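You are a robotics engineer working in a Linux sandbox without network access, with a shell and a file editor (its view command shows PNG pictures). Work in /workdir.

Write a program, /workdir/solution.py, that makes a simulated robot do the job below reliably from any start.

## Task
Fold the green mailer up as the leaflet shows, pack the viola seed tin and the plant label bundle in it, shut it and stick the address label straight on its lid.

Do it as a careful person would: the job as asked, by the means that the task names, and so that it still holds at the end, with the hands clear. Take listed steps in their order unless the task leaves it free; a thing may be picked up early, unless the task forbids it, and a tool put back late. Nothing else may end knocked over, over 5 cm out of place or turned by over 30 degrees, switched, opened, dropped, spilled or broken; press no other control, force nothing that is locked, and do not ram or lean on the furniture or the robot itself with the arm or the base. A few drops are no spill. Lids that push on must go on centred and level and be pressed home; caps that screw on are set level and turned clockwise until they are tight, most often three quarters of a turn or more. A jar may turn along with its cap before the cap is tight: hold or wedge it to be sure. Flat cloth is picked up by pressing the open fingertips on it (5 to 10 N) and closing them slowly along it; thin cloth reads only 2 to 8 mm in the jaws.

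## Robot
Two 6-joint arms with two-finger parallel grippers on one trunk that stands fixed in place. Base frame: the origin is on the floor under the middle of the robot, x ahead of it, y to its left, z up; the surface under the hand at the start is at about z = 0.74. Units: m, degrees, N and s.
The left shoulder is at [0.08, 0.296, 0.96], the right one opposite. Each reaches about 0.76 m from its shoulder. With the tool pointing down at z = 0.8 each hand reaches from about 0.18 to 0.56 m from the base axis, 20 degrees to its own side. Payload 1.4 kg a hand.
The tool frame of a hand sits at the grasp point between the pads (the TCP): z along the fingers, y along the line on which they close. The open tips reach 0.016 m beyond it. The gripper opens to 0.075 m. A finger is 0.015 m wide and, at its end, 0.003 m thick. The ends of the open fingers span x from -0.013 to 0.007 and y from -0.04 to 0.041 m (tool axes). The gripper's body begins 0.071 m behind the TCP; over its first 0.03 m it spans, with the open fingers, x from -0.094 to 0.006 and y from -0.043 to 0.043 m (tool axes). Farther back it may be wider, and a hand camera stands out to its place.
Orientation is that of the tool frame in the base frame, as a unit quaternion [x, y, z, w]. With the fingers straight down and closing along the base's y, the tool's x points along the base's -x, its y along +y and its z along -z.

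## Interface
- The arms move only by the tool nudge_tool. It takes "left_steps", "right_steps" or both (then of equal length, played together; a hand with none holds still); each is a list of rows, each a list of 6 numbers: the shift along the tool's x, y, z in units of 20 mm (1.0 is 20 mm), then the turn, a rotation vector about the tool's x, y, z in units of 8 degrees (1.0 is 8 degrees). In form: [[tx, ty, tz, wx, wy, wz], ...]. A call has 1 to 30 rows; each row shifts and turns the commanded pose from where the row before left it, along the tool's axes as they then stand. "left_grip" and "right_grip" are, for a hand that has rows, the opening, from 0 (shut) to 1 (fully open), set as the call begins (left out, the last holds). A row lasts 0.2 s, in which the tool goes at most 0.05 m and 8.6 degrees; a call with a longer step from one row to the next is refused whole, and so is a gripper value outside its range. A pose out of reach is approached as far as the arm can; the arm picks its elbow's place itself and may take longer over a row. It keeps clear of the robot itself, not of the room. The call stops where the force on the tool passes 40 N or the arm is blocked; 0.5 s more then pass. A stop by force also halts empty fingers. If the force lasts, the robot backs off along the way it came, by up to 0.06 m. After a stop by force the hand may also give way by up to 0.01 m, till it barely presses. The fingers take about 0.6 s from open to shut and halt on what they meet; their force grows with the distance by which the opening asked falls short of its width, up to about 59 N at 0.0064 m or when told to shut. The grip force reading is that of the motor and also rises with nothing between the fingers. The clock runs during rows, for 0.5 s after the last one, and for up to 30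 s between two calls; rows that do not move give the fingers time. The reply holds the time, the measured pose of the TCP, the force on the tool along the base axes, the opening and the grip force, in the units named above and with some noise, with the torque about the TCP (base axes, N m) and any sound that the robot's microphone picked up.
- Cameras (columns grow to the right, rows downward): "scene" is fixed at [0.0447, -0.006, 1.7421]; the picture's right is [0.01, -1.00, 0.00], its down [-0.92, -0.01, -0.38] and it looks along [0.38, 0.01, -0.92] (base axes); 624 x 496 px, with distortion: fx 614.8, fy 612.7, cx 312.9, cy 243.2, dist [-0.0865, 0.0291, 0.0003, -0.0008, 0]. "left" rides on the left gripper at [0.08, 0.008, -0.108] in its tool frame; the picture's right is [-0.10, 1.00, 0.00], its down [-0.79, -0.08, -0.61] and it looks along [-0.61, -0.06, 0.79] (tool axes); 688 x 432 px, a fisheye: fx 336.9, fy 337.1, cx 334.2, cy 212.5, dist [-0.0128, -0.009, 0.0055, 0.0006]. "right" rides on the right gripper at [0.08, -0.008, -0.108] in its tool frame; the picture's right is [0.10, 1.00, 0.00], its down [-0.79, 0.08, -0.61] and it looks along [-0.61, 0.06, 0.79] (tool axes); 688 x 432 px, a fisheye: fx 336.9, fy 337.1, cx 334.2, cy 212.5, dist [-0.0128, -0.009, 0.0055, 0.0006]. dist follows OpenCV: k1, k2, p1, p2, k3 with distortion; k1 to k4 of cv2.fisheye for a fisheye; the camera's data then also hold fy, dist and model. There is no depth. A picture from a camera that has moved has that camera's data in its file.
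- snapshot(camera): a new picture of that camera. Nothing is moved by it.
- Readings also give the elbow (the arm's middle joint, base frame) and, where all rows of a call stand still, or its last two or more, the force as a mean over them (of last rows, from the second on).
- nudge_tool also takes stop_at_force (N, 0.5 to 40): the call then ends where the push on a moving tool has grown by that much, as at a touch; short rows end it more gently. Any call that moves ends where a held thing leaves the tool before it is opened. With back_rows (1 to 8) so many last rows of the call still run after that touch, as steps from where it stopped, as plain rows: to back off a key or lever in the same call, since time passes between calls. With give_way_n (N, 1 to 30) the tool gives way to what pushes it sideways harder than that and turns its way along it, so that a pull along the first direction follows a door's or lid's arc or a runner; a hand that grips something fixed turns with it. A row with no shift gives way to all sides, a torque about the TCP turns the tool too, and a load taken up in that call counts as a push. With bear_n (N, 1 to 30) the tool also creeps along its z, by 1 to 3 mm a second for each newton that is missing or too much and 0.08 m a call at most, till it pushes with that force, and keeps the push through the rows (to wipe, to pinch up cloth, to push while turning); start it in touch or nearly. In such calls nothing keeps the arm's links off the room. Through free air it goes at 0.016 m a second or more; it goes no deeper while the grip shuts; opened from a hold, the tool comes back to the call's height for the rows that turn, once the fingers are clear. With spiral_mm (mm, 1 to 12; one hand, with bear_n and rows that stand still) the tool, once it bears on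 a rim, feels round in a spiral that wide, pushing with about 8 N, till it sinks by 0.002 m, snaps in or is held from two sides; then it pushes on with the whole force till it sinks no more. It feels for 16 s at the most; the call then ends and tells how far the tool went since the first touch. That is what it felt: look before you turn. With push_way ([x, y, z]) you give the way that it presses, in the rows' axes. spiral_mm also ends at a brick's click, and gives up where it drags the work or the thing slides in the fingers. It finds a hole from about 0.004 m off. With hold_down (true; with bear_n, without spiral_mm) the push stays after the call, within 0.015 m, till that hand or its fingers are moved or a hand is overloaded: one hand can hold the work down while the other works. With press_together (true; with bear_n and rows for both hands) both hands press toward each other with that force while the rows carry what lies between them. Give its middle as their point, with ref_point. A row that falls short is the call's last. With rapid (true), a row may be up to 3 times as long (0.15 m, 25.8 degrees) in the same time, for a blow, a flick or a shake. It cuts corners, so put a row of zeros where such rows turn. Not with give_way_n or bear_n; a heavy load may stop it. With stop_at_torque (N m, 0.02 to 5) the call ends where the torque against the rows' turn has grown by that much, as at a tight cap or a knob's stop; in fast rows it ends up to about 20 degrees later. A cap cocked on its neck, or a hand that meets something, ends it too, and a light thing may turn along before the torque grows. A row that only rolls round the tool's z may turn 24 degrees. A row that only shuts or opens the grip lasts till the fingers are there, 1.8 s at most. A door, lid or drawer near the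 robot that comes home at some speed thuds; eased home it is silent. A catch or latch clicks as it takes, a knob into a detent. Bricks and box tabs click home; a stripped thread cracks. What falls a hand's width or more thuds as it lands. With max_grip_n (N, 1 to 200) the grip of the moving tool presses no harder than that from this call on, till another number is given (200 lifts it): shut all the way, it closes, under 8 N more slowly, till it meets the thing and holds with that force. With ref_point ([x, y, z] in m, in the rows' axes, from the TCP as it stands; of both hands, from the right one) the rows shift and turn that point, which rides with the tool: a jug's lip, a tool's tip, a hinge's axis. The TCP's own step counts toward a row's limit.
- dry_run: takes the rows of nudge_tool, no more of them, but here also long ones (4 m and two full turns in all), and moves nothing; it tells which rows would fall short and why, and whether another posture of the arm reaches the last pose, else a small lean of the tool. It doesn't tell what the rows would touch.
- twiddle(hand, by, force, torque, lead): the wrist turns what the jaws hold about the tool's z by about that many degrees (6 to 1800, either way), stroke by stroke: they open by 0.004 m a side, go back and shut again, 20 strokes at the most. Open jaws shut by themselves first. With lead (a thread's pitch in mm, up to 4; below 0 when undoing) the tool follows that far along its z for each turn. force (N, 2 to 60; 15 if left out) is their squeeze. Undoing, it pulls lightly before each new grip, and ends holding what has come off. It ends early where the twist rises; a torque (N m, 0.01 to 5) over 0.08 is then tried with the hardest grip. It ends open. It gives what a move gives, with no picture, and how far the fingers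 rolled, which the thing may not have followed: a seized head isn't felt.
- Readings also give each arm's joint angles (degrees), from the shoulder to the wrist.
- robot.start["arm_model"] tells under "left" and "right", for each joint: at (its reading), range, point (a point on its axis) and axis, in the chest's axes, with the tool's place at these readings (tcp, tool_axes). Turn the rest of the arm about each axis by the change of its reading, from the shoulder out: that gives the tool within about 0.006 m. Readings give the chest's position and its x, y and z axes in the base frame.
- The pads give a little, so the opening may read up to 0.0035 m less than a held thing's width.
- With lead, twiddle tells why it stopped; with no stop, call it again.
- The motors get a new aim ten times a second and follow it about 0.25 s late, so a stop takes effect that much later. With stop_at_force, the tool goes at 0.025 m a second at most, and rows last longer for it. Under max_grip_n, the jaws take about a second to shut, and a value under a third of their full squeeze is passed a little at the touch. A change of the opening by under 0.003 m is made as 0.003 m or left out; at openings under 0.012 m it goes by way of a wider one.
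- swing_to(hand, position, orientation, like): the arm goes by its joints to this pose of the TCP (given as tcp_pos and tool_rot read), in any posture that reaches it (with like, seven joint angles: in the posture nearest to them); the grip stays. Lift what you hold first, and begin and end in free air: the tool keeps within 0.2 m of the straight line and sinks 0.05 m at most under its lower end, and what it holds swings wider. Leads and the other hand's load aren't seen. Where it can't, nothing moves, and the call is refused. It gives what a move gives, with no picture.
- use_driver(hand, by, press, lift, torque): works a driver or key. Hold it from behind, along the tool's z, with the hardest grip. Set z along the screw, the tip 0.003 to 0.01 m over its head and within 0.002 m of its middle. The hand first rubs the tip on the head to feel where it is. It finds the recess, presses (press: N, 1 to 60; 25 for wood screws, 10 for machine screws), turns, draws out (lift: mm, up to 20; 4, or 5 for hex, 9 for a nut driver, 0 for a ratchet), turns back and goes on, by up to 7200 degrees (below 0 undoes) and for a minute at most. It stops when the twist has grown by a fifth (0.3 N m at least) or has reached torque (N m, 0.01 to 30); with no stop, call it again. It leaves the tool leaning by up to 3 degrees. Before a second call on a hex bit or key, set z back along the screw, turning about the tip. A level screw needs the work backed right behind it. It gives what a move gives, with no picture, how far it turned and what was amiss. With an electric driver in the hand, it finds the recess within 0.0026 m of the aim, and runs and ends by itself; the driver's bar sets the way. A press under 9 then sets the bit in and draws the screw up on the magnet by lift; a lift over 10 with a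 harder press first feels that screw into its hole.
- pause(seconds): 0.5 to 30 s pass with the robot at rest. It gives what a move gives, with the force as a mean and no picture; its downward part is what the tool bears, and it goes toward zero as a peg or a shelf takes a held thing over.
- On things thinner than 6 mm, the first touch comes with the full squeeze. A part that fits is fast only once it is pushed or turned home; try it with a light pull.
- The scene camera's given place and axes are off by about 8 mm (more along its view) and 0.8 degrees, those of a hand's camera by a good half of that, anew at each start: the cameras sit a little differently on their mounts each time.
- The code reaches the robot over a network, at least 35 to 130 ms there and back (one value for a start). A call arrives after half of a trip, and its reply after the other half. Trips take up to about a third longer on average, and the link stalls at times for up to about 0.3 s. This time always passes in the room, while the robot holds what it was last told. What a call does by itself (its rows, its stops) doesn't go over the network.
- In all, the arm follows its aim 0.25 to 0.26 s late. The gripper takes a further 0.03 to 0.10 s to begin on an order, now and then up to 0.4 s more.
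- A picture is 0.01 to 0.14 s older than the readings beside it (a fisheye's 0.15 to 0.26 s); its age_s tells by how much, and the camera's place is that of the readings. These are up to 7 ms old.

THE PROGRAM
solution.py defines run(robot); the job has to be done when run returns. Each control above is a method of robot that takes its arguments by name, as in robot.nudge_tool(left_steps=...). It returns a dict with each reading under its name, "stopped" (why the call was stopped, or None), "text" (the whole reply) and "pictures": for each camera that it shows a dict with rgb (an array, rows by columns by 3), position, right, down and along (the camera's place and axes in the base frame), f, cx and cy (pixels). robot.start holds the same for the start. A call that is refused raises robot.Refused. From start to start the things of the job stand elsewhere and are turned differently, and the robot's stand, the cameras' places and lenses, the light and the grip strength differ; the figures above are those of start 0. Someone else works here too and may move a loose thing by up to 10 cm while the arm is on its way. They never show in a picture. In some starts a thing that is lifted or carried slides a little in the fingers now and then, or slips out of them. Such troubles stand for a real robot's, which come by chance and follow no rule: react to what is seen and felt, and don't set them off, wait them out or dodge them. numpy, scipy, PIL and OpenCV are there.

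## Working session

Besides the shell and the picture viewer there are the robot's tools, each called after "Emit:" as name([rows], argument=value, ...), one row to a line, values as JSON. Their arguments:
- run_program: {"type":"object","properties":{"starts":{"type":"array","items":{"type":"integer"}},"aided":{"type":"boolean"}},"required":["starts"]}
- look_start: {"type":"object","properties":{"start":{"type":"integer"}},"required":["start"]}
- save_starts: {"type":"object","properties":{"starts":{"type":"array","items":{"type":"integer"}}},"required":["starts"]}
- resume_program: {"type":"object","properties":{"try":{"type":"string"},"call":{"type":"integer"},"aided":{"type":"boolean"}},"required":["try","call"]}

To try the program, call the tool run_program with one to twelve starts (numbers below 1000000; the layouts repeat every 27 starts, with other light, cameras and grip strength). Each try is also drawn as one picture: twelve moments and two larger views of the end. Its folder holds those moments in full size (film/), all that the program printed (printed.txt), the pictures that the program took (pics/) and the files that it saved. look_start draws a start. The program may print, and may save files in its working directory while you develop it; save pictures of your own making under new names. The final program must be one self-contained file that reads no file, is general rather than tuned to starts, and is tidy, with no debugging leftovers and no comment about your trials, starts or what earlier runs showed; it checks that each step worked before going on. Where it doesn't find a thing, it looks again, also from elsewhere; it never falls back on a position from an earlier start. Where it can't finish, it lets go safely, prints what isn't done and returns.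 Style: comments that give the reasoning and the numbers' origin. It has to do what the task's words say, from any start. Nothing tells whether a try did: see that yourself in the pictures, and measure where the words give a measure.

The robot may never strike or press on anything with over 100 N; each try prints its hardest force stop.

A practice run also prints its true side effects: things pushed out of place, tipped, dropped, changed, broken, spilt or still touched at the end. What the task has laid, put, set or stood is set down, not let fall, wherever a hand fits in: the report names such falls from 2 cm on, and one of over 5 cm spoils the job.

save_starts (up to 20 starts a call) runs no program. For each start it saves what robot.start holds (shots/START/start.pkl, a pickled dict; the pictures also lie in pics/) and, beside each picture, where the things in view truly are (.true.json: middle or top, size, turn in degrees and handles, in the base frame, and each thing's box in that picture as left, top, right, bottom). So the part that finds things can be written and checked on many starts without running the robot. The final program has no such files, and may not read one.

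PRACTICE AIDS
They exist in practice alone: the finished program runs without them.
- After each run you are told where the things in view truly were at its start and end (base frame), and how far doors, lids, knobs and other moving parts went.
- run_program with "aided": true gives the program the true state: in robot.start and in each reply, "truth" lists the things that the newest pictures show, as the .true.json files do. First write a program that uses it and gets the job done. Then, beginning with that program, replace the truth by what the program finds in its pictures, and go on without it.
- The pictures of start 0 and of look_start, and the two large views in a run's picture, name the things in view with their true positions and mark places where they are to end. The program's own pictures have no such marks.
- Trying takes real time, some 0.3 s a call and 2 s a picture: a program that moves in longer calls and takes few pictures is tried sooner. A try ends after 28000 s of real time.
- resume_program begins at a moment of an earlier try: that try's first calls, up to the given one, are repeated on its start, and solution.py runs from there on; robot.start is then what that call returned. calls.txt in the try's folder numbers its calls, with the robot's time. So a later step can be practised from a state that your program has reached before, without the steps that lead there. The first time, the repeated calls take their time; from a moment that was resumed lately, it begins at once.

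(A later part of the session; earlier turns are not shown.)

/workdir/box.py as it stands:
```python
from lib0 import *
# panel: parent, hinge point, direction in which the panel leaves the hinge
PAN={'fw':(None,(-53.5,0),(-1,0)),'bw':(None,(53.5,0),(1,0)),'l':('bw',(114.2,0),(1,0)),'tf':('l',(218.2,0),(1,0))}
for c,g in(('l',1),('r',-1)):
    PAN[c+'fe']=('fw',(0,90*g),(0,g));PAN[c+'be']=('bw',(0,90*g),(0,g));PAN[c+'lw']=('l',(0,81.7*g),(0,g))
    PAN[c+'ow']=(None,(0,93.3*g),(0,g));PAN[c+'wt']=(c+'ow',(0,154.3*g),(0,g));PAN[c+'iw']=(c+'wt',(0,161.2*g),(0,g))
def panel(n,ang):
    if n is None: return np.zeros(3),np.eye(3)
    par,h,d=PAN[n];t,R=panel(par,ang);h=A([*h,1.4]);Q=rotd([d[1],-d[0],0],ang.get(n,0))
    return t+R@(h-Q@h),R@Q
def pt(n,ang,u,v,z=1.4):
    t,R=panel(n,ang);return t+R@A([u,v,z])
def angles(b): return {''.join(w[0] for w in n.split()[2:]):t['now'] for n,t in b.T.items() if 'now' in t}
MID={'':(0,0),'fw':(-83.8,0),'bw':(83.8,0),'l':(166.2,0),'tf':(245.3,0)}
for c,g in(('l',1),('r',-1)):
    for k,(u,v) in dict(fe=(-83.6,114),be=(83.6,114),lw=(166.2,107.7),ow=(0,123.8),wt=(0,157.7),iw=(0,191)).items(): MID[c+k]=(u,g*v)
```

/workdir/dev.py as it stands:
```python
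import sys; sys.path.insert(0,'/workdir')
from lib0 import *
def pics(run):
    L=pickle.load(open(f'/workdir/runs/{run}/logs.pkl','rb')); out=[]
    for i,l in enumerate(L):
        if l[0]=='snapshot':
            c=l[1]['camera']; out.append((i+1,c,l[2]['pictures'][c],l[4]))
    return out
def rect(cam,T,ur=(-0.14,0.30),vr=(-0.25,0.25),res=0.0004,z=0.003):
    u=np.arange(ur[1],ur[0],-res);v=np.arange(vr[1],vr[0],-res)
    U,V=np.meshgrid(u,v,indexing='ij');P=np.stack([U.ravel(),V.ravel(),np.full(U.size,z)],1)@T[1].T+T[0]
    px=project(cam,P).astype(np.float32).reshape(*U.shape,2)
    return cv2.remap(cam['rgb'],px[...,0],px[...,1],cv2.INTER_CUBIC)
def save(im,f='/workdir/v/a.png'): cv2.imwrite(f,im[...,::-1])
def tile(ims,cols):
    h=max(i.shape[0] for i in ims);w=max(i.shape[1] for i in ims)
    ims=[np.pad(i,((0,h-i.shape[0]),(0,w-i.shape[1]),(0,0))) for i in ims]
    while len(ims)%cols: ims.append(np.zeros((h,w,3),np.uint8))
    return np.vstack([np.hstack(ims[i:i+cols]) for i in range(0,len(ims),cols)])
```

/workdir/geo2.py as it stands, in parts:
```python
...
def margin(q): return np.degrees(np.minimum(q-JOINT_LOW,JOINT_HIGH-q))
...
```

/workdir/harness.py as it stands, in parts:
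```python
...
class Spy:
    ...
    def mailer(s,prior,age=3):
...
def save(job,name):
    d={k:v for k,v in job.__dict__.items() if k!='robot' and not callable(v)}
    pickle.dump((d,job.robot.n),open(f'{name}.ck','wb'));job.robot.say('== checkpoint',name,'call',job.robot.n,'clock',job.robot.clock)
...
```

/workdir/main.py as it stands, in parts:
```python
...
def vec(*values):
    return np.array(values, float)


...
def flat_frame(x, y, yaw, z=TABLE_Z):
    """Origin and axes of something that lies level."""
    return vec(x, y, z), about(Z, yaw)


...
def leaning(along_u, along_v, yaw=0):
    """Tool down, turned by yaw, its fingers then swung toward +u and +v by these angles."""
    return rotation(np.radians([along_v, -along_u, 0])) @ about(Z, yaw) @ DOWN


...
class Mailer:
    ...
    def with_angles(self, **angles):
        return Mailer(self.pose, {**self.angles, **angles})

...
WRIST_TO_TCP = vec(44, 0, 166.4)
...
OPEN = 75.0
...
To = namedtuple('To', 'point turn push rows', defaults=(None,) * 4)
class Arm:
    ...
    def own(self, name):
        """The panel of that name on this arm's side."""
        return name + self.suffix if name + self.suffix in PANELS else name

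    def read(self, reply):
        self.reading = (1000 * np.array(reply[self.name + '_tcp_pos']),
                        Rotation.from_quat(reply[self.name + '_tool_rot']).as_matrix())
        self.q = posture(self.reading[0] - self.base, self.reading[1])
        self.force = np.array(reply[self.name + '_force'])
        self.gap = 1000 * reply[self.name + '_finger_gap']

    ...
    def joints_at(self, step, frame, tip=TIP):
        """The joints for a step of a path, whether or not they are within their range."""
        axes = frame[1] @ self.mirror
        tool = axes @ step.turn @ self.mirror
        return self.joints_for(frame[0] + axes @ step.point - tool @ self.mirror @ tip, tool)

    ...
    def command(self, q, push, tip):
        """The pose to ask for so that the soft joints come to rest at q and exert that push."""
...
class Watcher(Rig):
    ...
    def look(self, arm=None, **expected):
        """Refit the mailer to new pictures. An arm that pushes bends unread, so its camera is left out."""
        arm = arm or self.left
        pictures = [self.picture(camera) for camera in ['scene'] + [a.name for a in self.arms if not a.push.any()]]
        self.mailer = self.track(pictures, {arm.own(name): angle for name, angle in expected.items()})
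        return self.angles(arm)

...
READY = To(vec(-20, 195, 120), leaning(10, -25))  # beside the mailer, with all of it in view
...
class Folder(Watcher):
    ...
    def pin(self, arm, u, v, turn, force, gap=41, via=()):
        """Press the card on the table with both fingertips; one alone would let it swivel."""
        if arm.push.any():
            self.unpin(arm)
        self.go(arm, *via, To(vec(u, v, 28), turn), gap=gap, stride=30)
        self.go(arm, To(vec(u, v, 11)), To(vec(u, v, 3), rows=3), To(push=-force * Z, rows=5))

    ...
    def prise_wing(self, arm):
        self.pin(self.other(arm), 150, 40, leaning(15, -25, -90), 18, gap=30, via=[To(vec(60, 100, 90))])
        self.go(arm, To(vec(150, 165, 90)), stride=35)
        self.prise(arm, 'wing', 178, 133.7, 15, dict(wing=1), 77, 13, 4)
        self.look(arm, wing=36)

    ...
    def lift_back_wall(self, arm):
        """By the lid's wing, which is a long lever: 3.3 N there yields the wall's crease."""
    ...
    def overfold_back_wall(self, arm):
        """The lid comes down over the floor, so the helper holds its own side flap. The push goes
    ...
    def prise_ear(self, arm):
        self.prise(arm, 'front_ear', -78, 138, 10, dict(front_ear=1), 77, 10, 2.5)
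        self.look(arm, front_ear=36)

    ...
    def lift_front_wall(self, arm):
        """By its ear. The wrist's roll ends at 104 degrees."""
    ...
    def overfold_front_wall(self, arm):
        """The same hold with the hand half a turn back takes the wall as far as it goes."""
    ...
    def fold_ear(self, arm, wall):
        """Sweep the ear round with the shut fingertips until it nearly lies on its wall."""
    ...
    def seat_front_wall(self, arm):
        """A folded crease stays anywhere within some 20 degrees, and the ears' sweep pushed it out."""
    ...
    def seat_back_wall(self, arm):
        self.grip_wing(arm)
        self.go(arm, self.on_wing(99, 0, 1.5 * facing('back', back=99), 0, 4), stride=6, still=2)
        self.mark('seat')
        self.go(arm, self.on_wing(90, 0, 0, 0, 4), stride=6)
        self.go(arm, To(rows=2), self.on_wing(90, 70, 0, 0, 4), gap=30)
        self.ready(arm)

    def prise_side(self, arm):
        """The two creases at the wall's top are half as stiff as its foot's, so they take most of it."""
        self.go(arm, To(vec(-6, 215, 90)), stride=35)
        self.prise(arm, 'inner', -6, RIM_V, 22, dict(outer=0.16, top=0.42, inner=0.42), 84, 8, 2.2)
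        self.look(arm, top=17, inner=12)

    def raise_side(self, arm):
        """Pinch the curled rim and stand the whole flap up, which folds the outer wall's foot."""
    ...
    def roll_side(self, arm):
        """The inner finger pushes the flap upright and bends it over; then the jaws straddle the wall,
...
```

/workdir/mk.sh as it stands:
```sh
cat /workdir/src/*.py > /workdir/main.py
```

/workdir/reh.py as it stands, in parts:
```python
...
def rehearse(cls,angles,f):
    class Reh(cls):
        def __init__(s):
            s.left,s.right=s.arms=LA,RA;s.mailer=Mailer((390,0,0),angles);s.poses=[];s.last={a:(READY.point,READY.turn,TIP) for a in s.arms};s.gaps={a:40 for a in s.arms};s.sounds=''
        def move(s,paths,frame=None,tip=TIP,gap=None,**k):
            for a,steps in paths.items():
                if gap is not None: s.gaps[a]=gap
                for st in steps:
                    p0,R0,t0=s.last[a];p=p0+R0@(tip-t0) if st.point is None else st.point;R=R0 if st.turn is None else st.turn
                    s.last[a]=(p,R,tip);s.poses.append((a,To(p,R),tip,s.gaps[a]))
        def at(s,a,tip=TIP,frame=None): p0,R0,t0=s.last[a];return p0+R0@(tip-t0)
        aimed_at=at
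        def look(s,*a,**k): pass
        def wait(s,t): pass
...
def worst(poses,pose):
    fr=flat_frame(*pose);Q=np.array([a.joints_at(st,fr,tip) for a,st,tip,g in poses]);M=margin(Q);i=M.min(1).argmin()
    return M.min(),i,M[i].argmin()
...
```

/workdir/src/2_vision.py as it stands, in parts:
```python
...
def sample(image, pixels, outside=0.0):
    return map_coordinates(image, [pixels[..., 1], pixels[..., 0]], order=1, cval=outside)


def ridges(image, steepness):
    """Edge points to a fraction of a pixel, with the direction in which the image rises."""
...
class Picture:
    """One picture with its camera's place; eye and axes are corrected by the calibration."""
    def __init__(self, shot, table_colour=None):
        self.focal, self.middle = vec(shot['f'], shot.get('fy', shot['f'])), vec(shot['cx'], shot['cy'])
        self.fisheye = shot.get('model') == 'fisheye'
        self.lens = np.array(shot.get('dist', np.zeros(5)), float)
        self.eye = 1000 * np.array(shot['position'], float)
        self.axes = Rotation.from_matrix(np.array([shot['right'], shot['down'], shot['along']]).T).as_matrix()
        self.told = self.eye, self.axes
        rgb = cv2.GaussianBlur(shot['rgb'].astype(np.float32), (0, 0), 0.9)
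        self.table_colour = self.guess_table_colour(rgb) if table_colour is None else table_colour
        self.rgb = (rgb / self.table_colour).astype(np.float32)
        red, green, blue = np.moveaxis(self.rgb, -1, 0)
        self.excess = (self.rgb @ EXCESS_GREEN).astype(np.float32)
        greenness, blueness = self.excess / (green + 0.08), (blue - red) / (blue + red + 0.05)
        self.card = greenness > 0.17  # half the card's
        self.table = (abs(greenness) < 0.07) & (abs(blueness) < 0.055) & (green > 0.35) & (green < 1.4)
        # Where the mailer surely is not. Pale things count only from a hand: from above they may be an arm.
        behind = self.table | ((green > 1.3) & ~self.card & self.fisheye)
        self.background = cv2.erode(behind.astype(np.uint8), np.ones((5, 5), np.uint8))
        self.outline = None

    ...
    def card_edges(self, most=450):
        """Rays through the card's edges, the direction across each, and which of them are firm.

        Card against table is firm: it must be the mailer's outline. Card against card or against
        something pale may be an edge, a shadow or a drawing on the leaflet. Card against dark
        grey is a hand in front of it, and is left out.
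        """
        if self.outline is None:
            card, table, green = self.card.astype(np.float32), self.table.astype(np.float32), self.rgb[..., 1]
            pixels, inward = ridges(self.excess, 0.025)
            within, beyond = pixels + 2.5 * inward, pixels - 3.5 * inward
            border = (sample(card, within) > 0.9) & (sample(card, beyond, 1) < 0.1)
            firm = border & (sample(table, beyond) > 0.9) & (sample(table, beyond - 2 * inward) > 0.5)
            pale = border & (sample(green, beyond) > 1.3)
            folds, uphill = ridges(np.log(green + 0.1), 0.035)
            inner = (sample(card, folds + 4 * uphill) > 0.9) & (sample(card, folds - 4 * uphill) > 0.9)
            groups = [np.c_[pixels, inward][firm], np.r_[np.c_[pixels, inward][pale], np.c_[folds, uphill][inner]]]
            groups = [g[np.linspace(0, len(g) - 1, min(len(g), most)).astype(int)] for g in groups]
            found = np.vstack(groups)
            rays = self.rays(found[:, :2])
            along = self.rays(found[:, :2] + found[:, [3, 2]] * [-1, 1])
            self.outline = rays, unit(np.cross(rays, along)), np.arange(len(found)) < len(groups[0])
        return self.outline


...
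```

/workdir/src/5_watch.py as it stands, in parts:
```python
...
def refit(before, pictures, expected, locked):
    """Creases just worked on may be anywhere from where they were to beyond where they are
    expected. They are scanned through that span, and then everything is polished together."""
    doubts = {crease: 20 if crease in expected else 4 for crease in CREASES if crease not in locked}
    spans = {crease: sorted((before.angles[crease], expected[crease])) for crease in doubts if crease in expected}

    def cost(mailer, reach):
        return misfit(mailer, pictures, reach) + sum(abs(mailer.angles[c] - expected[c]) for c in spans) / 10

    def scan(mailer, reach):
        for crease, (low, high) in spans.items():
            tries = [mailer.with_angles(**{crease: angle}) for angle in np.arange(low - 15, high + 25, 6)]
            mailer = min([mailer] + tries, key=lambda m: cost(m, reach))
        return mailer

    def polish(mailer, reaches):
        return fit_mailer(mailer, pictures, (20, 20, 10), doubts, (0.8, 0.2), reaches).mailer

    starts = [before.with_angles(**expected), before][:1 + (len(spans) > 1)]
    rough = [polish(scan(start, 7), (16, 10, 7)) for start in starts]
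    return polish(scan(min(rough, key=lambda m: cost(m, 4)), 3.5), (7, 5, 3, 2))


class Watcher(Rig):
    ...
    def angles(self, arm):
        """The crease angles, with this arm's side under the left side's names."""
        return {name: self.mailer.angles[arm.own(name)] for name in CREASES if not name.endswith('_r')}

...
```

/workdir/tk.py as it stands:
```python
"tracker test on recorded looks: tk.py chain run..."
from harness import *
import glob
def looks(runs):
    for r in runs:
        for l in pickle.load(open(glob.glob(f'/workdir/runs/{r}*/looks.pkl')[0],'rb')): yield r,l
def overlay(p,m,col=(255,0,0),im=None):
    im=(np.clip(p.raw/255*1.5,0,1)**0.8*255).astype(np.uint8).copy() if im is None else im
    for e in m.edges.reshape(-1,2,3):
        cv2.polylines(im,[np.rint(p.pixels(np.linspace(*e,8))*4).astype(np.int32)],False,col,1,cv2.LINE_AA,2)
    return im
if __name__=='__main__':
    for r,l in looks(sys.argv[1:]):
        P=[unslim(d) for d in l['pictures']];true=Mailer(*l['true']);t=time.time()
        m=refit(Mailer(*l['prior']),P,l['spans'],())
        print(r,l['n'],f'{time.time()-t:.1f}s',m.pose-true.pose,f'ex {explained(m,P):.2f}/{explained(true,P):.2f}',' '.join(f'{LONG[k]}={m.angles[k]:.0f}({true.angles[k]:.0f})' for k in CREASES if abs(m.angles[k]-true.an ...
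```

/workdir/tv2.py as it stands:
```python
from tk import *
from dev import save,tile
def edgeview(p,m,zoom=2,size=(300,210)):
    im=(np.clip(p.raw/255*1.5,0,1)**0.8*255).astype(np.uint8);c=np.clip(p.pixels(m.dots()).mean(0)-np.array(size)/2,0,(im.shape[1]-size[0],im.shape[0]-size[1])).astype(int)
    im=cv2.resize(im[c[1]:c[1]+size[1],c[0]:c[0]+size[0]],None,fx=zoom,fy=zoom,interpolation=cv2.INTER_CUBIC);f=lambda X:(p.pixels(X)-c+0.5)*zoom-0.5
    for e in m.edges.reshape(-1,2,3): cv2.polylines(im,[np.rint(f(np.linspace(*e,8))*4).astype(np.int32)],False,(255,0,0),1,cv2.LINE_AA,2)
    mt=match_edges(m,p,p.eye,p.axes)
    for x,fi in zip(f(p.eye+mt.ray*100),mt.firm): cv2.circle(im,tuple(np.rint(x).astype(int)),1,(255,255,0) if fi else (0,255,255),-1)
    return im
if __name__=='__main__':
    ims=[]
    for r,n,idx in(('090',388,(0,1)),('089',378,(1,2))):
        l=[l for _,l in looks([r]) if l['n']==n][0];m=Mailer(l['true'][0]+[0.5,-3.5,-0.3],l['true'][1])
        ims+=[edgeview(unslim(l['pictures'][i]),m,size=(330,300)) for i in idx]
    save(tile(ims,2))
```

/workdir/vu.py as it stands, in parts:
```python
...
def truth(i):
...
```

View /workdir/v/a.png

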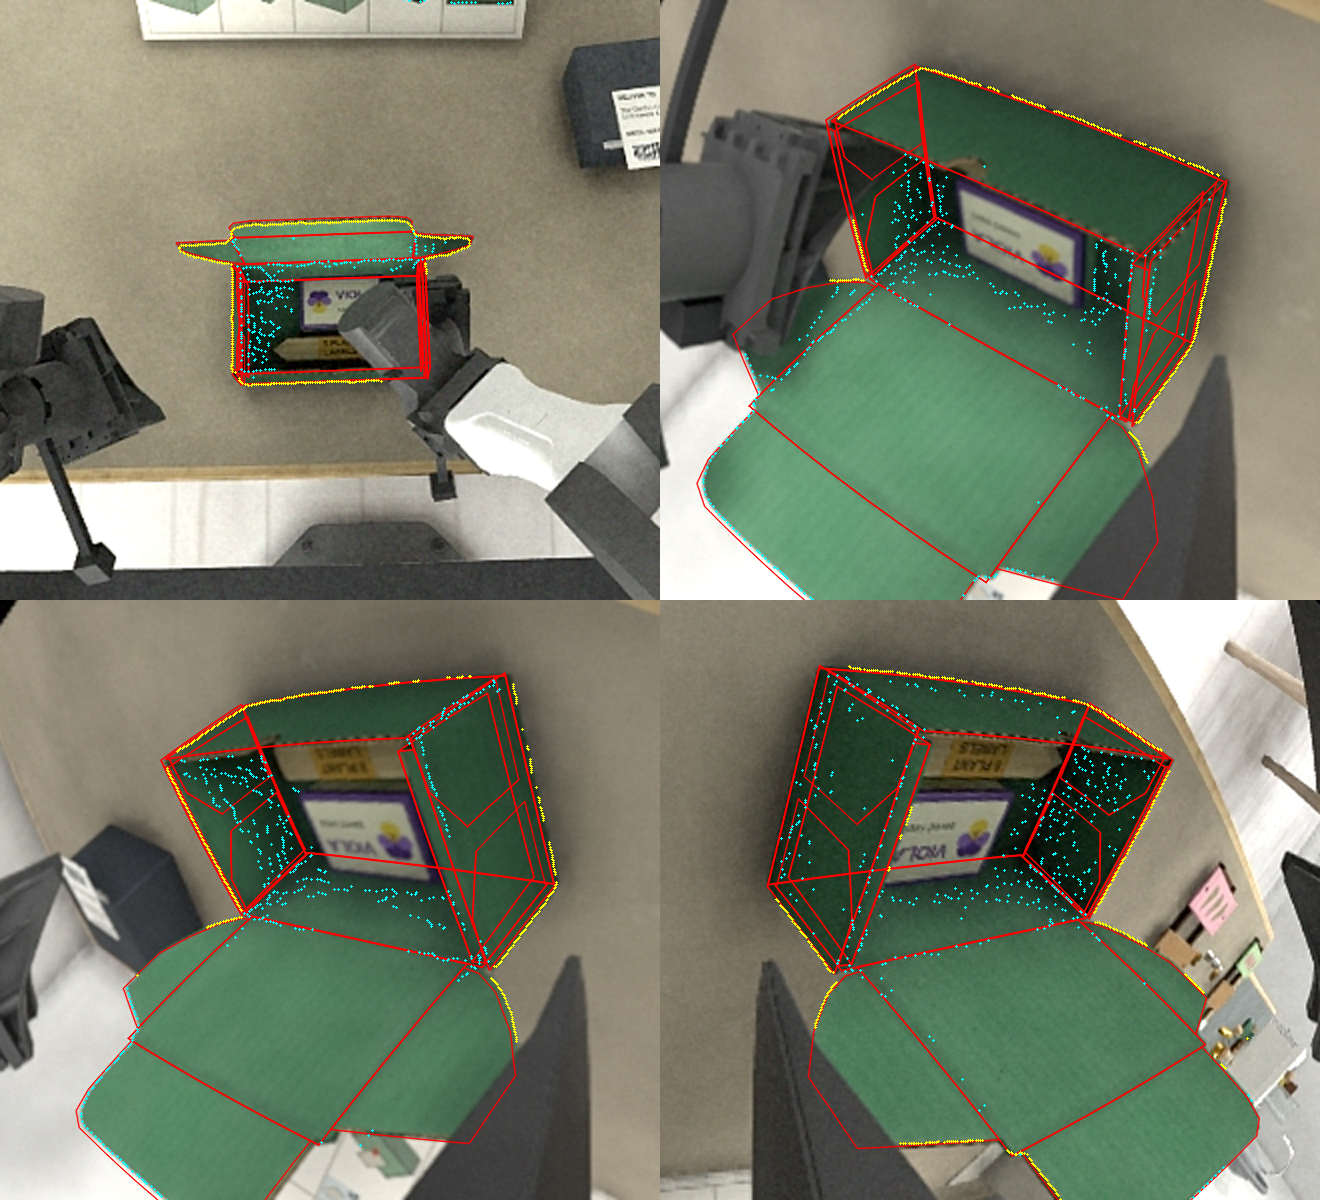

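```bash
cd /workdir && python - <<'E'
s=open('/workdir/src/2_vision.py').read()
a=s.index('        Card against table is firm');b=s.index('            groups = [g[np.linspace')
s=s[:a]+'''        Card against background is firm: it must be the mailer's outline. Card against card may be
        an edge or a shadow. Card against anything else may be a hand in front of it, and is left out.
        """
        if self.outline is None:
            # The leaflet's green drawings are small patches of their own.
            labels, sizes = cv2.connectedComponentsWithStats(self.card.astype(np.uint8))[1:3]
            card = (self.card & (sizes[labels, cv2.CC_STAT_AREA] > (1500 if self.fisheye else 700))).astype(np.float32)
            behind = self.behind.astype(np.float32)
            pixels, inward = ridges(self.excess, 0.025)
            within, beyond = pixels + 2.5 * inward, pixels - 3.5 * inward
            firm = (sample(card, within) > 0.9) & (sample(behind, beyond) > 0.9) & (sample(behind, beyond - 2 * inward) > 0.5)
            folds, uphill = ridges(np.log(self.rgb[..., 1] + 0.25), 0.03)
            inner = (sample(card, folds + 4 * uphill) > 0.9) & (sample(card, folds - 4 * uphill) > 0.9)
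            groups = [np.c_[pixels, inward][firm], np.c_[folds, uphill][inner]]
'''+s[b:]
s=s.replace("behind = self.table | ((green > 1.3)","self.behind = self.table | ((green > 1.3)").replace("cv2.erode(behind.astype","cv2.erode(self.behind.astype")
open('/workdir/src/2_vision.py','w').write(s)
s=open('/workdir/src/5_watch.py').read()
s=s.replace('''    doubts = {crease: 20 if''','''    if before.angles['back'] > 45:  # the upright lid sways at any touch, and its end is far out
        expected = {'lid': before.angles['lid'], **expected}
    doubts = {crease: 20 if''')
open('/workdir/src/5_watch.py','w').write(s)
E
sh mk.sh; python tk1.py | awk 'length($0)>46'
```

```text
085 117 3 1.4s [ 0.3 -0.  -0.1] ex 0.96 lbe=-9(-15) rbe=-3(-15)
085 134 2 0.8s [0.4 0.2 0. ] ex 0.97 rbe=-3(-15)
085 146 2 1.0s [ 0.3  0.5 -0.1] ex 1.00 rbe=-3(-15)
085 159 2 1.0s [ 1.4 -0.  -0.2] ex 1.00 rfe=1(-7) rbe=-3(-15)
085 171 2 1.3s [ 1.   0.  -0.1] ex 1.00 lfe=87(153) rfe=1(-7) rbe=-3(-15)
085 180 2 1.2s [ 0.9 -0.1 -0.1] ex 0.99 lfe=88(92) rfe=1(-7) lbe=105(162) rbe=-3(-14)
085 186 2 0.3s [ 1. -1. -0.] ex 1.00 rfe=-0(-7) lbe=105(98)
085 195 2 1.2s [ 0.9 -0.9  0. ] ex 0.97 lbe=105(98)
085 204 2 1.3s [ 0.8 -0.6  0.1] ex 0.97 lbe=105(98)
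086 210 2 0.3s [ 0.7 -0.2 -0.1] ex 1.00 lbe=106(98)
086 216 2 0.7s [ 1.4 -0.1  0.1] ex 0.99 lbe=105(98)
086 280 2 1.9s [ 1.8 -0.7 -0.1] ex 1.00 rbe=108(103)
086 296 2 0.9s [ 2.1 -1.3  0.1] ex 1.00 rbe=109(103)
086 307 2 1.2s [ 2.1 -0.3  0. ] ex 1.00 rbe=110(103)
090 403 2 0.7s [ 2.9 -3.  -0.5] ex 0.96 tf=75(110)
090 411 2 0.9s [ 1.7 -3.5 -0.1] ex 1.00 tf=75(66) llw=104(98)
090 417 3 0.4s [ 0.6 -1.7  0.1] ex 0.99 tf=73(66)
090 424 2 0.2s [ 0.7 -0.8 -0. ] ex 1.00 tf=71(66) llw=99(88)
090 432 2 0.9s [-1.   1.3 -0. ] ex 1.00 llw=100(87)
090 457 3 1.5s [ 0.4 -0.1  0.1] ex 1.00 tf=118(101)
090 465 3 1.2s [1.1 0.5 0. ] ex 1.00 tf=101(88)
```

```bash
cd /workdir
cat > d1.py <<'E'
from harness import *
from vu import load as ld,truth
from dev import save,tile
def top(p,z=757,res=2.5,xr=(150,760),yr=(-560,680),im=None):
    X_,Y_=np.meshgrid(np.arange(xr[1],xr[0],-res),np.arange(yr[1],yr[0],-res),indexing='ij');px=p.pixels(np.stack([X_,Y_,0*X_+z],-1)).astype(np.float32)
    return cv2.remap(np.clip(p.rgb*110,0,255).astype(np.uint8) if im is None else im,px[...,0],px[...,1],cv2.INTER_LINEAR)
if __name__=='__main__':
    ims=[]
    for i in range(0,27):
        S=ld(i);p=Picture(S['pictures']['scene']);im=top(p,res=3.4,xr=(170,740));cv2.putText(im,str(i),(3,14),0,.5,(255,0,0),2);ims.append(im)
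    save(tile(ims,4))
E
python d1.py
```

```text
(no output)
```

View /workdir/v/a.png

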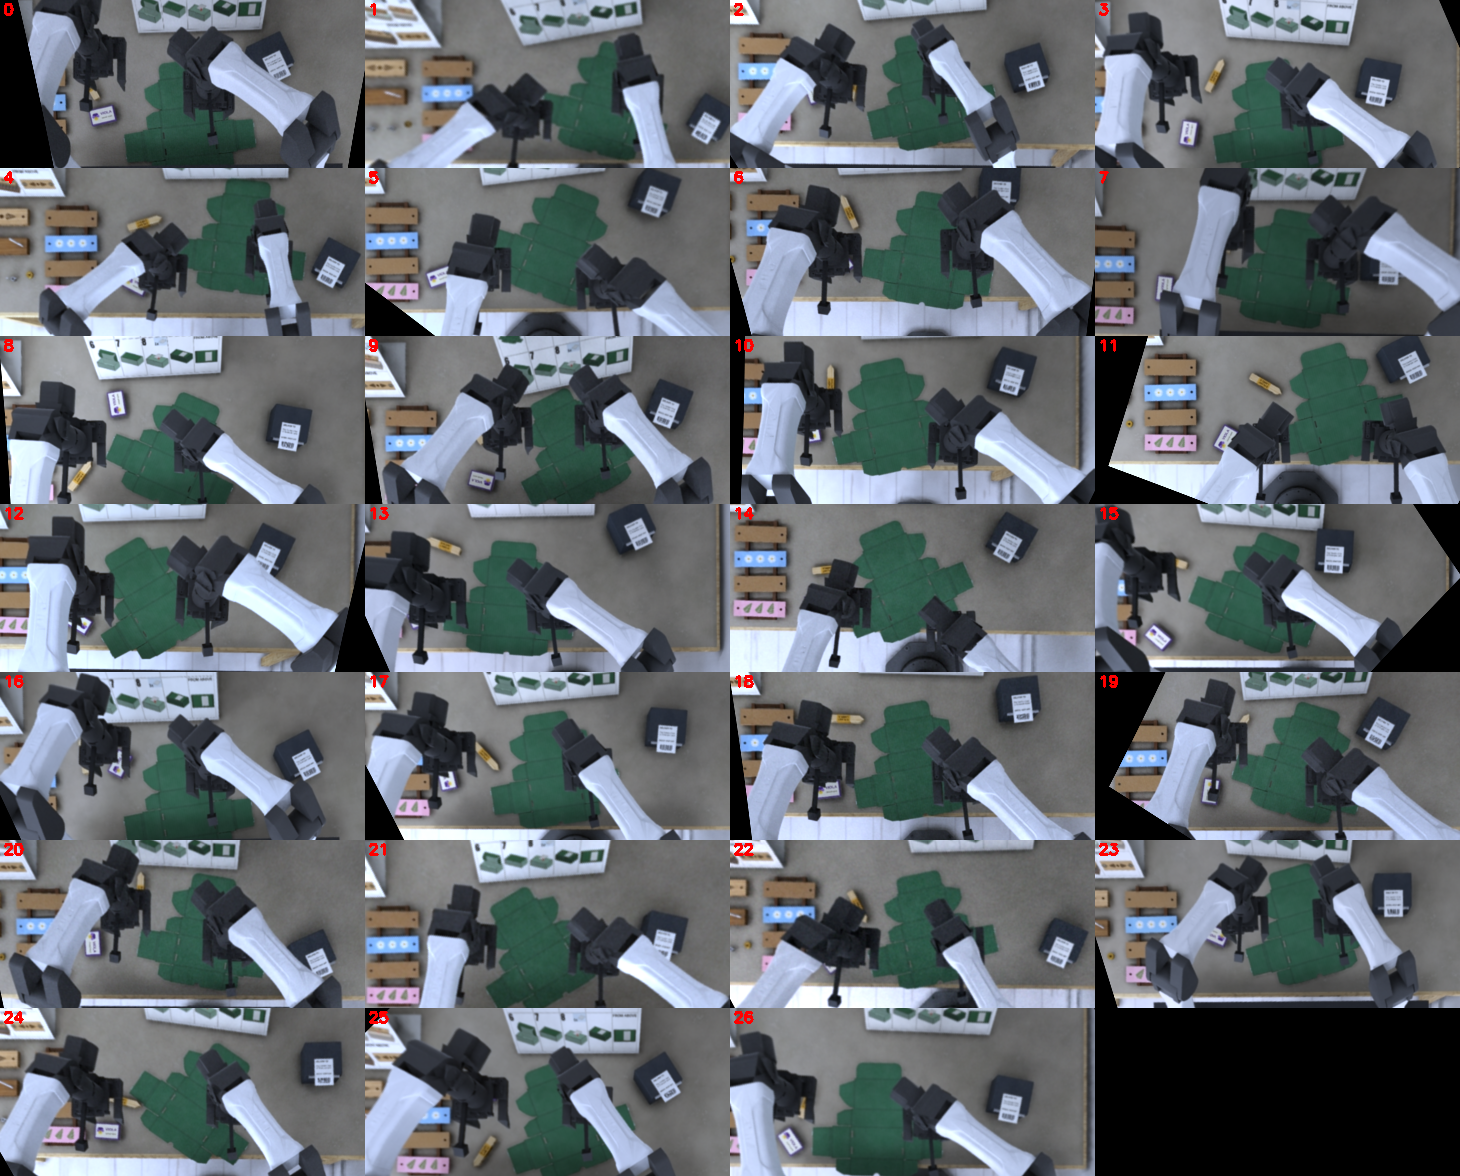

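```bash
cd /workdir && python - <<'E'
s=open('reh.py').read()
s=s.replace("s.poses.append((a,To(p,R),tip,s.gaps[a]))","s.push[a]=s.push.get(a,0*X) if st.push is None else st.push*np.ones(3);s.poses.append((a,To(p,R,s.push[a]),tip,s.gaps[a]))").replace("s.sounds=''","s.sounds='';s.push={};s.locked=set()")
s=s.replace("def look(s,*a,**k): pass","def look(s,arm=None,**k): s.mailer=s.mailer.with_angles(**{(arm or LA).own(n):v for n,v in k.items()})")
s+='''
def bodyroom(poses,pose):
    fr=flat_frame(*pose);out=[]
    for a,st,tip,g in poses:
        q=a.joints_at(st,fr,tip);a.aim_q=q;tcp,tool=a.command(q,fr[1]@a.mirror@st.push,a.mirror@tip)
        c=tcp+tool@vec(88,0,-118);w=tcp-tool@WRIST_TO_TCP
        out.append(min(max(c[0]-178,c[2]-880),max(w[0]-205,w[2]-965)))
    return np.array(out)
def region(tag,poses,xs,ys,yaws):
    print(tag,'x',xs,'| y',ys,'(B: body)')
    for yaw in yaws:
        def cell(x,y):
            b=bodyroom(poses,(x,y,yaw)).min();return f'{worst(poses,(x,y,yaw))[0]:4.0f}'+('B' if b<0 else 'b' if b<8 else ' ')
        print(f' {yaw:4d} '+'|'.join(''.join(cell(x,y) for x in xs) for y in ys))
'''
open('reh.py','w').write(s)
E
cat > g21.py <<'E'
from reh import *
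def A(j,L,R): j.prise_wing(L);j.lift_back_wall(L)
def B1(j,L,R): j.overfold_back_wall(L)
def B2(j,L,R):
    j.pin(R,12,40,leaning(32,0),14,OPEN,via=[To(vec(-20,60,90),leaning(26,0))]);j.prise_ear(L);j.lift_front_wall(L);j.overfold_front_wall(L)
def B3(j,L,R):
    j.pin(R,8,33,leaning(34,-6),12,via=[To(vec(-30,150,100),leaning(34,-6)),To(vec(-20,33,90))]);j.fold_ear(L,'front');j.fold_ear(L,'back');j.seat_front_wall(L);j.seat_back_wall(L)
def C(j,L,R):
    j.prise_side(L);j.raise_side(L);j.pin(R,0,130,leaning(32,-12),12);j.roll_side(L)
def drop(P): return [p for p in P if not np.allclose(p[1].point,READY.point)]
G={'A':rehearse(Packer,{},A),'B1':rehearse(Packer,dict(back=58),B1),'B2':rehearse(Packer,dict(back=88),B2),'B3':rehearse(Packer,dict(back=88,front=85),B3),'C':rehearse(Packer,dict(back=88,front=85),C)}
G={k:drop(P) for k,P in G.items()}
if __name__=='__main__':
  region('A',G['A'],(290,320,350,380,410),(-120,-40,40,120,180),(-30,-15,0,15,30))
  for k in('B1','B2','B3','C'): region(k,G[k],(350,375,400,425,450),(-100,-50,0,50,100),(-20,-10,0,10,20))
E
python g21.py
```

```text
A x (290, 320, 350, 380, 410) | y (-120, -40, 40, 120, 180) (B: body)
  -30  -68B -98B-130B-163 -197 | -50B -80B-112B-145 -179 | -42B -72B-103B-136 -171 | -44B -73B-105b-137 -172 | -50B -80B-111b-144 -179 
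  -15  -15B -37B -60B -85 -111 |  21B  10B -28B -57  -88 |   4B  -3B -32B -61  -92 | -23B -22B -45B -75 -105 | -39B -37B -62b -91 -122 
    0   -1B   3B -13  -36  -61 |  12B  15B  19    1  -29 |  24B  28B  27   26  -10 |  -4B  -2B  -0   -7  -33 | -27B -22B -19  -30  -56 
   15   -0B   5B  11   18  -11 |   9B  13B  18   24   30 |   8B  14B  20   27   19 |  15B  20B  22  -13  -35 | -10B -10B -29  -49  -71 
   30    3B   9b  10   10    9 |   9B  12b  16   21   13 |  -1B   3    8   11  -23 |   1B   4  -22  -43  -66 | -23B -42  -62  -83 -106 
B1 x (350, 375, 400, 425, 450) | y (-100, -50, 0, 50, 100) (B: body)
  -20  -38B -47b -71  -96 -123 | -52B -55B -66  -91 -117 | -63B -63B -65  -90 -116 | -61B -61B -67  -92 -118 | -63B -63B -72  -97 -123 
  -10  -16  -19  -22  -35  -59 | -29b -32  -35  -37  -57 | -47b -49  -50  -52  -59 | -61b -61  -61  -61  -65 | -60B -62  -63  -63  -75 
    0    4    1   -2   -5   -7 |  -6   -9  -12  -15  -17 | -22  -25  -27  -29  -30 | -44  -45  -45  -45  -46 | -62  -61  -63  -63  -62 
   10   16b  18   15   12   10 |   9b  10    7    5    2 |   3b  -1   -4   -6   -8 | -16b -18  -20  -21  -22 | -44b -42  -41  -40  -40 
   20   16B  19B  23   26   24 |   6B  10B  14   19   18 |  -2B   3B   8   13   11 |  -7B  -2B   4    2   -0 | -13B -14B -14  -15  -15 
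B2 x (350, 375, 400, 425, 450) | y (-100, -50, 0, 50, 100) (B: body)
  -20   -4B  -7   -9  -11  -13 | -21b -22  -24  -25  -26 | -39b -39  -39  -39  -39 | -55b -54  -53  -52  -51 | -59b -61  -63  -63  -61 
  -10    4B   6    9   10    9 |   4B   1   -1   -3   -4 | -18b -18  -19  -19  -19 | -41b -39  -37  -36  -35 | -59b -56  -53  -51  -49 
    0  -18B -15  -13  -10   -8 |  -3B  -1    1    3    4 |   5B   8    6    5    4 | -19B -17  -16  -14  -13 | -46B -41  -37  -34  -32 
   10  -39B -36B -33b -31  -29 | -26B -24B -21  -19  -17 |  -8B  -7B  -5   -4   -3 |  -6B  -1B   5   10   11 | -26B -19B -15b -11   -9 
   20  -58B -54B -52B -49B -47 | -48B -45B -42B -40b -38 | -33B -31B -29B -27b -26 | -17B -13B -10B -10b -10 | -16B -10B  -4B   0b   6 
B3 x (350, 375, 400, 425, 450) | y (-100, -50, 0, 50, 100) (B: body)
  -20    5B -13  -35  -59  -83 |  -0B -16  -31  -55  -79 |  -7B -23  -31  -54  -78 | -15B -29  -33  -57  -81 | -24B -34  -40  -63  -87 
  -10   15B  19   19    6  -23 |  20B  19   12    0  -22 |  13B  10    3  -10  -25 |   1B   0   -7  -22  -31 | -10B -10  -19  -28  -41 
    0   19B  23B  28   34   33 |  22B  26B  31   31   26 |  18B  23B  26   22   16 |  13B  14B  14   11    5 |   0B   2B   3   -0   -8 
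   10   25B  29B  33B  38   40 |  17B  21B  26B  31   36 |  11B  16B  21B  26   32 |   8B  13B  18B  24   29 |   8B  13B  15B  17   17 
   20   24B  28B  32B  36   40 |  16B  19B  23B  27   32 |   8B  12B  16B  21   26 |   3B   7B  12B  17   22 |   1B   5B  10B  15   21 
C x (350, 375, 400, 425, 450) | y (-100, -50, 0, 50, 100) (B: body)
  -20    8B  13B  19B  24   23 |  14B  18B  23B  29   22 |  22B  26B  30B  26   20 |  26B  24B  20b  16    9 |  13B  10B   6b   0  -14 
  -10   12B  18B  23   29   34 |  16B  21B  27   31   31 |  22B  27B  30   30   30 |  30B  30B  30   30   30 |  28B  28B  27   25   23 
    0   18B  24b  30   36   33 |  21B  26B  32   35   35 |  21B  27B  31   32   32 |  23B  29B  30   30   30 |  21B  27B  30   30   30 
   10    5B  11B  16   22   26 |   6B  12B  18   24   30 |   9B  14B  20   26   32 |  11B  16B  22b  27   32 |  15B  20B  25b  30   30 
   20  -21B  -7B   2B   8   12 | -20B  -4B   1B   7   13 |  -5B  -1B   5B  10   15 |  -0B   4B   9B  15   20 |   4B   8B  13B  18   23 
```

```bash
cd /workdir && cat > g22.py <<'E'
from g21 import *
def per(P,pose):
    fr=flat_frame(*pose);b=bodyroom(P,pose);o=[]
    for i,(a,st,tip,g) in enumerate(P):
        m=margin(a.joints_at(st,fr,tip))
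        if m.min()<2 or b[i]<5: o.append(f'{i}{a.name[0]}:'+(f'{m.min():.0f}j{m.argmin()}' if m.min()<2 else '')+(f'B{b[i]:.0f}' if b[i]<5 else ''))
    print(pose,len(P),' '.join(o))
for k,poses in(('A',[(340,0,0),(320,150,0),(320,120,15),(390,0,-10),(320,-100,-10)]),('B1',[(400,0,0),(400,0,8),(400,80,15)]),('B2',[(400,0,0),(400,80,15),(400,-60,0)]),('B3',[(400,0,0),(400,80,15),(400,0,8)])):
    print(k)
    for p in poses: per(G[k],p)
E
python g22.py; python - <<'E'
from vu import *
for i in range(27):
    T=truth(i);m=T['green mailer'];l=T['address label'];print(i,[round(v*1000) for v in m['centre'][:2]],round(m['yaw']+90),'label',[round(v*1000) for v in l['centre'][:2]],round(l['yaw']+90),end=' ;  ' if i%3<2 else '\n')
E
```

```text
A
(340, 0, 0) 74 
(320, 150, 0) 74 39r:B2 40r:B2 41r:B2 42r:B-9 61l:-2j5 62l:-13j5 63l:-13j5 64l:1j5 71r:B2 72r:B2 73r:B-0
(320, 120, 15) 74 42r:B-2
(390, 0, -10) 74 5l:1j2 6l:-17j2 7l:-15j2 8l:-15j2 9l:-16j2 10l:-16j2 12l:-15j2 13l:-16j2 14l:-16j2 15l:-17j2 16l:-18j2 17l:-19j2 18l:-20j2 19l:-21j2 20l:-22j2 21l:-24j2 22l:-25j2 23l:-26j2 36l:-25j2 37l:-25j2 43l:-40j2 44l:-36j2 45l:-34j2 46l:-25j2 47l:-25j2 48l:-23j2 49l:-18j2 50l:-12j2 51l:-5j2
(320, -100, -10) 74 20l:-2j2 21l:-6j2 22l:-9j2 23l:-11j2 36l:-6j2 39r:B-1 40r:B-1 41r:B-1 42r:B-14 71r:B-1 72r:B-1 73r:B-1
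B1
(400, 0, 0) 35 15l:-2j5 16l:-7j5 17l:-13j5 18l:-18j5 19l:-22j5 20l:-27j5 21l:-27j5 22l:-20j5 23l:-14j5 24l:-7j5 25l:-0j5
(400, 0, 8) 35 18l:0j5 19l:-4j5 20l:-8j5 21l:-8j5 22l:-2j5
(400, 80, 15) 35 16l:-1j5 17l:-6j5 18l:-10j5 19l:-15j5 20l:-19j5 21l:-19j5 22l:-13j5 23l:-7j5 24l:-1j5
B2
(400, 0, 0) 87 
(400, 80, 15) 87 39l:B-9 40l:B-7 41l:B-4 42l:B-4 43l:B-0 63l:0j2B-4 64l:0j2
(400, -60, 0) 87 55l:-2j5 56l:1j5
B3
(400, 0, 0) 68 
(400, 80, 15) 68 57l:B-5 60l:B4
(400, 0, 8) 68 57l:B2
0 [262, 30] 6 label [477, -250] 25 ;  1 [343, -104] -15 label [309, -447] -31 ;  2 [365, -32] 13 label [461, -362] 19
3 [267, 81] 8 label [411, -241] -12 ;  4 [444, -137] -6 label [381, -437] -28 ;  5 [411, 44] -21 label [598, -278] -20
6 [394, 12] -9 label [619, -221] -4 ;  7 [319, 37] -8 label [369, -280] -1 ;  8 [291, 100] -24 label [393, -292] -10
9 [314, -61] 27 label [470, -329] -21 ;  10 [406, 100] 13 label [574, -272] -16 ;  11 [430, -149] 15 label [605, -357] 26
12 [370, 127] 32 label [532, -207] -25 ;  13 [351, 188] -4 label [612, -243] 25 ;  14 [411, 73] 25 label [580, -241] -28
15 [365, 149] -21 label [515, -128] -4 ;  16 [244, 44] 7 label [403, -346] 26 ;  17 [328, 18] 9 label [491, -346] -4
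18 [361, 26] 10 label [583, -300] 6 ;  19 [359, 4] -16 label [509, -252] -29 ;  20 [354, -13] -9 label [306, -396] 25
21 [318, 61] 30 label [371, -294] -13 ;  22 [375, -8] 12 label [366, -430] -23 ;  23 [373, -60] 16 label [483, -332] 0
24 [386, 42] -34 label [519, -405] 2 ;  25 [319, -19] 21 label [480, -334] 33 ;  26 [283, 176] -1 label [389, -252] -11
```

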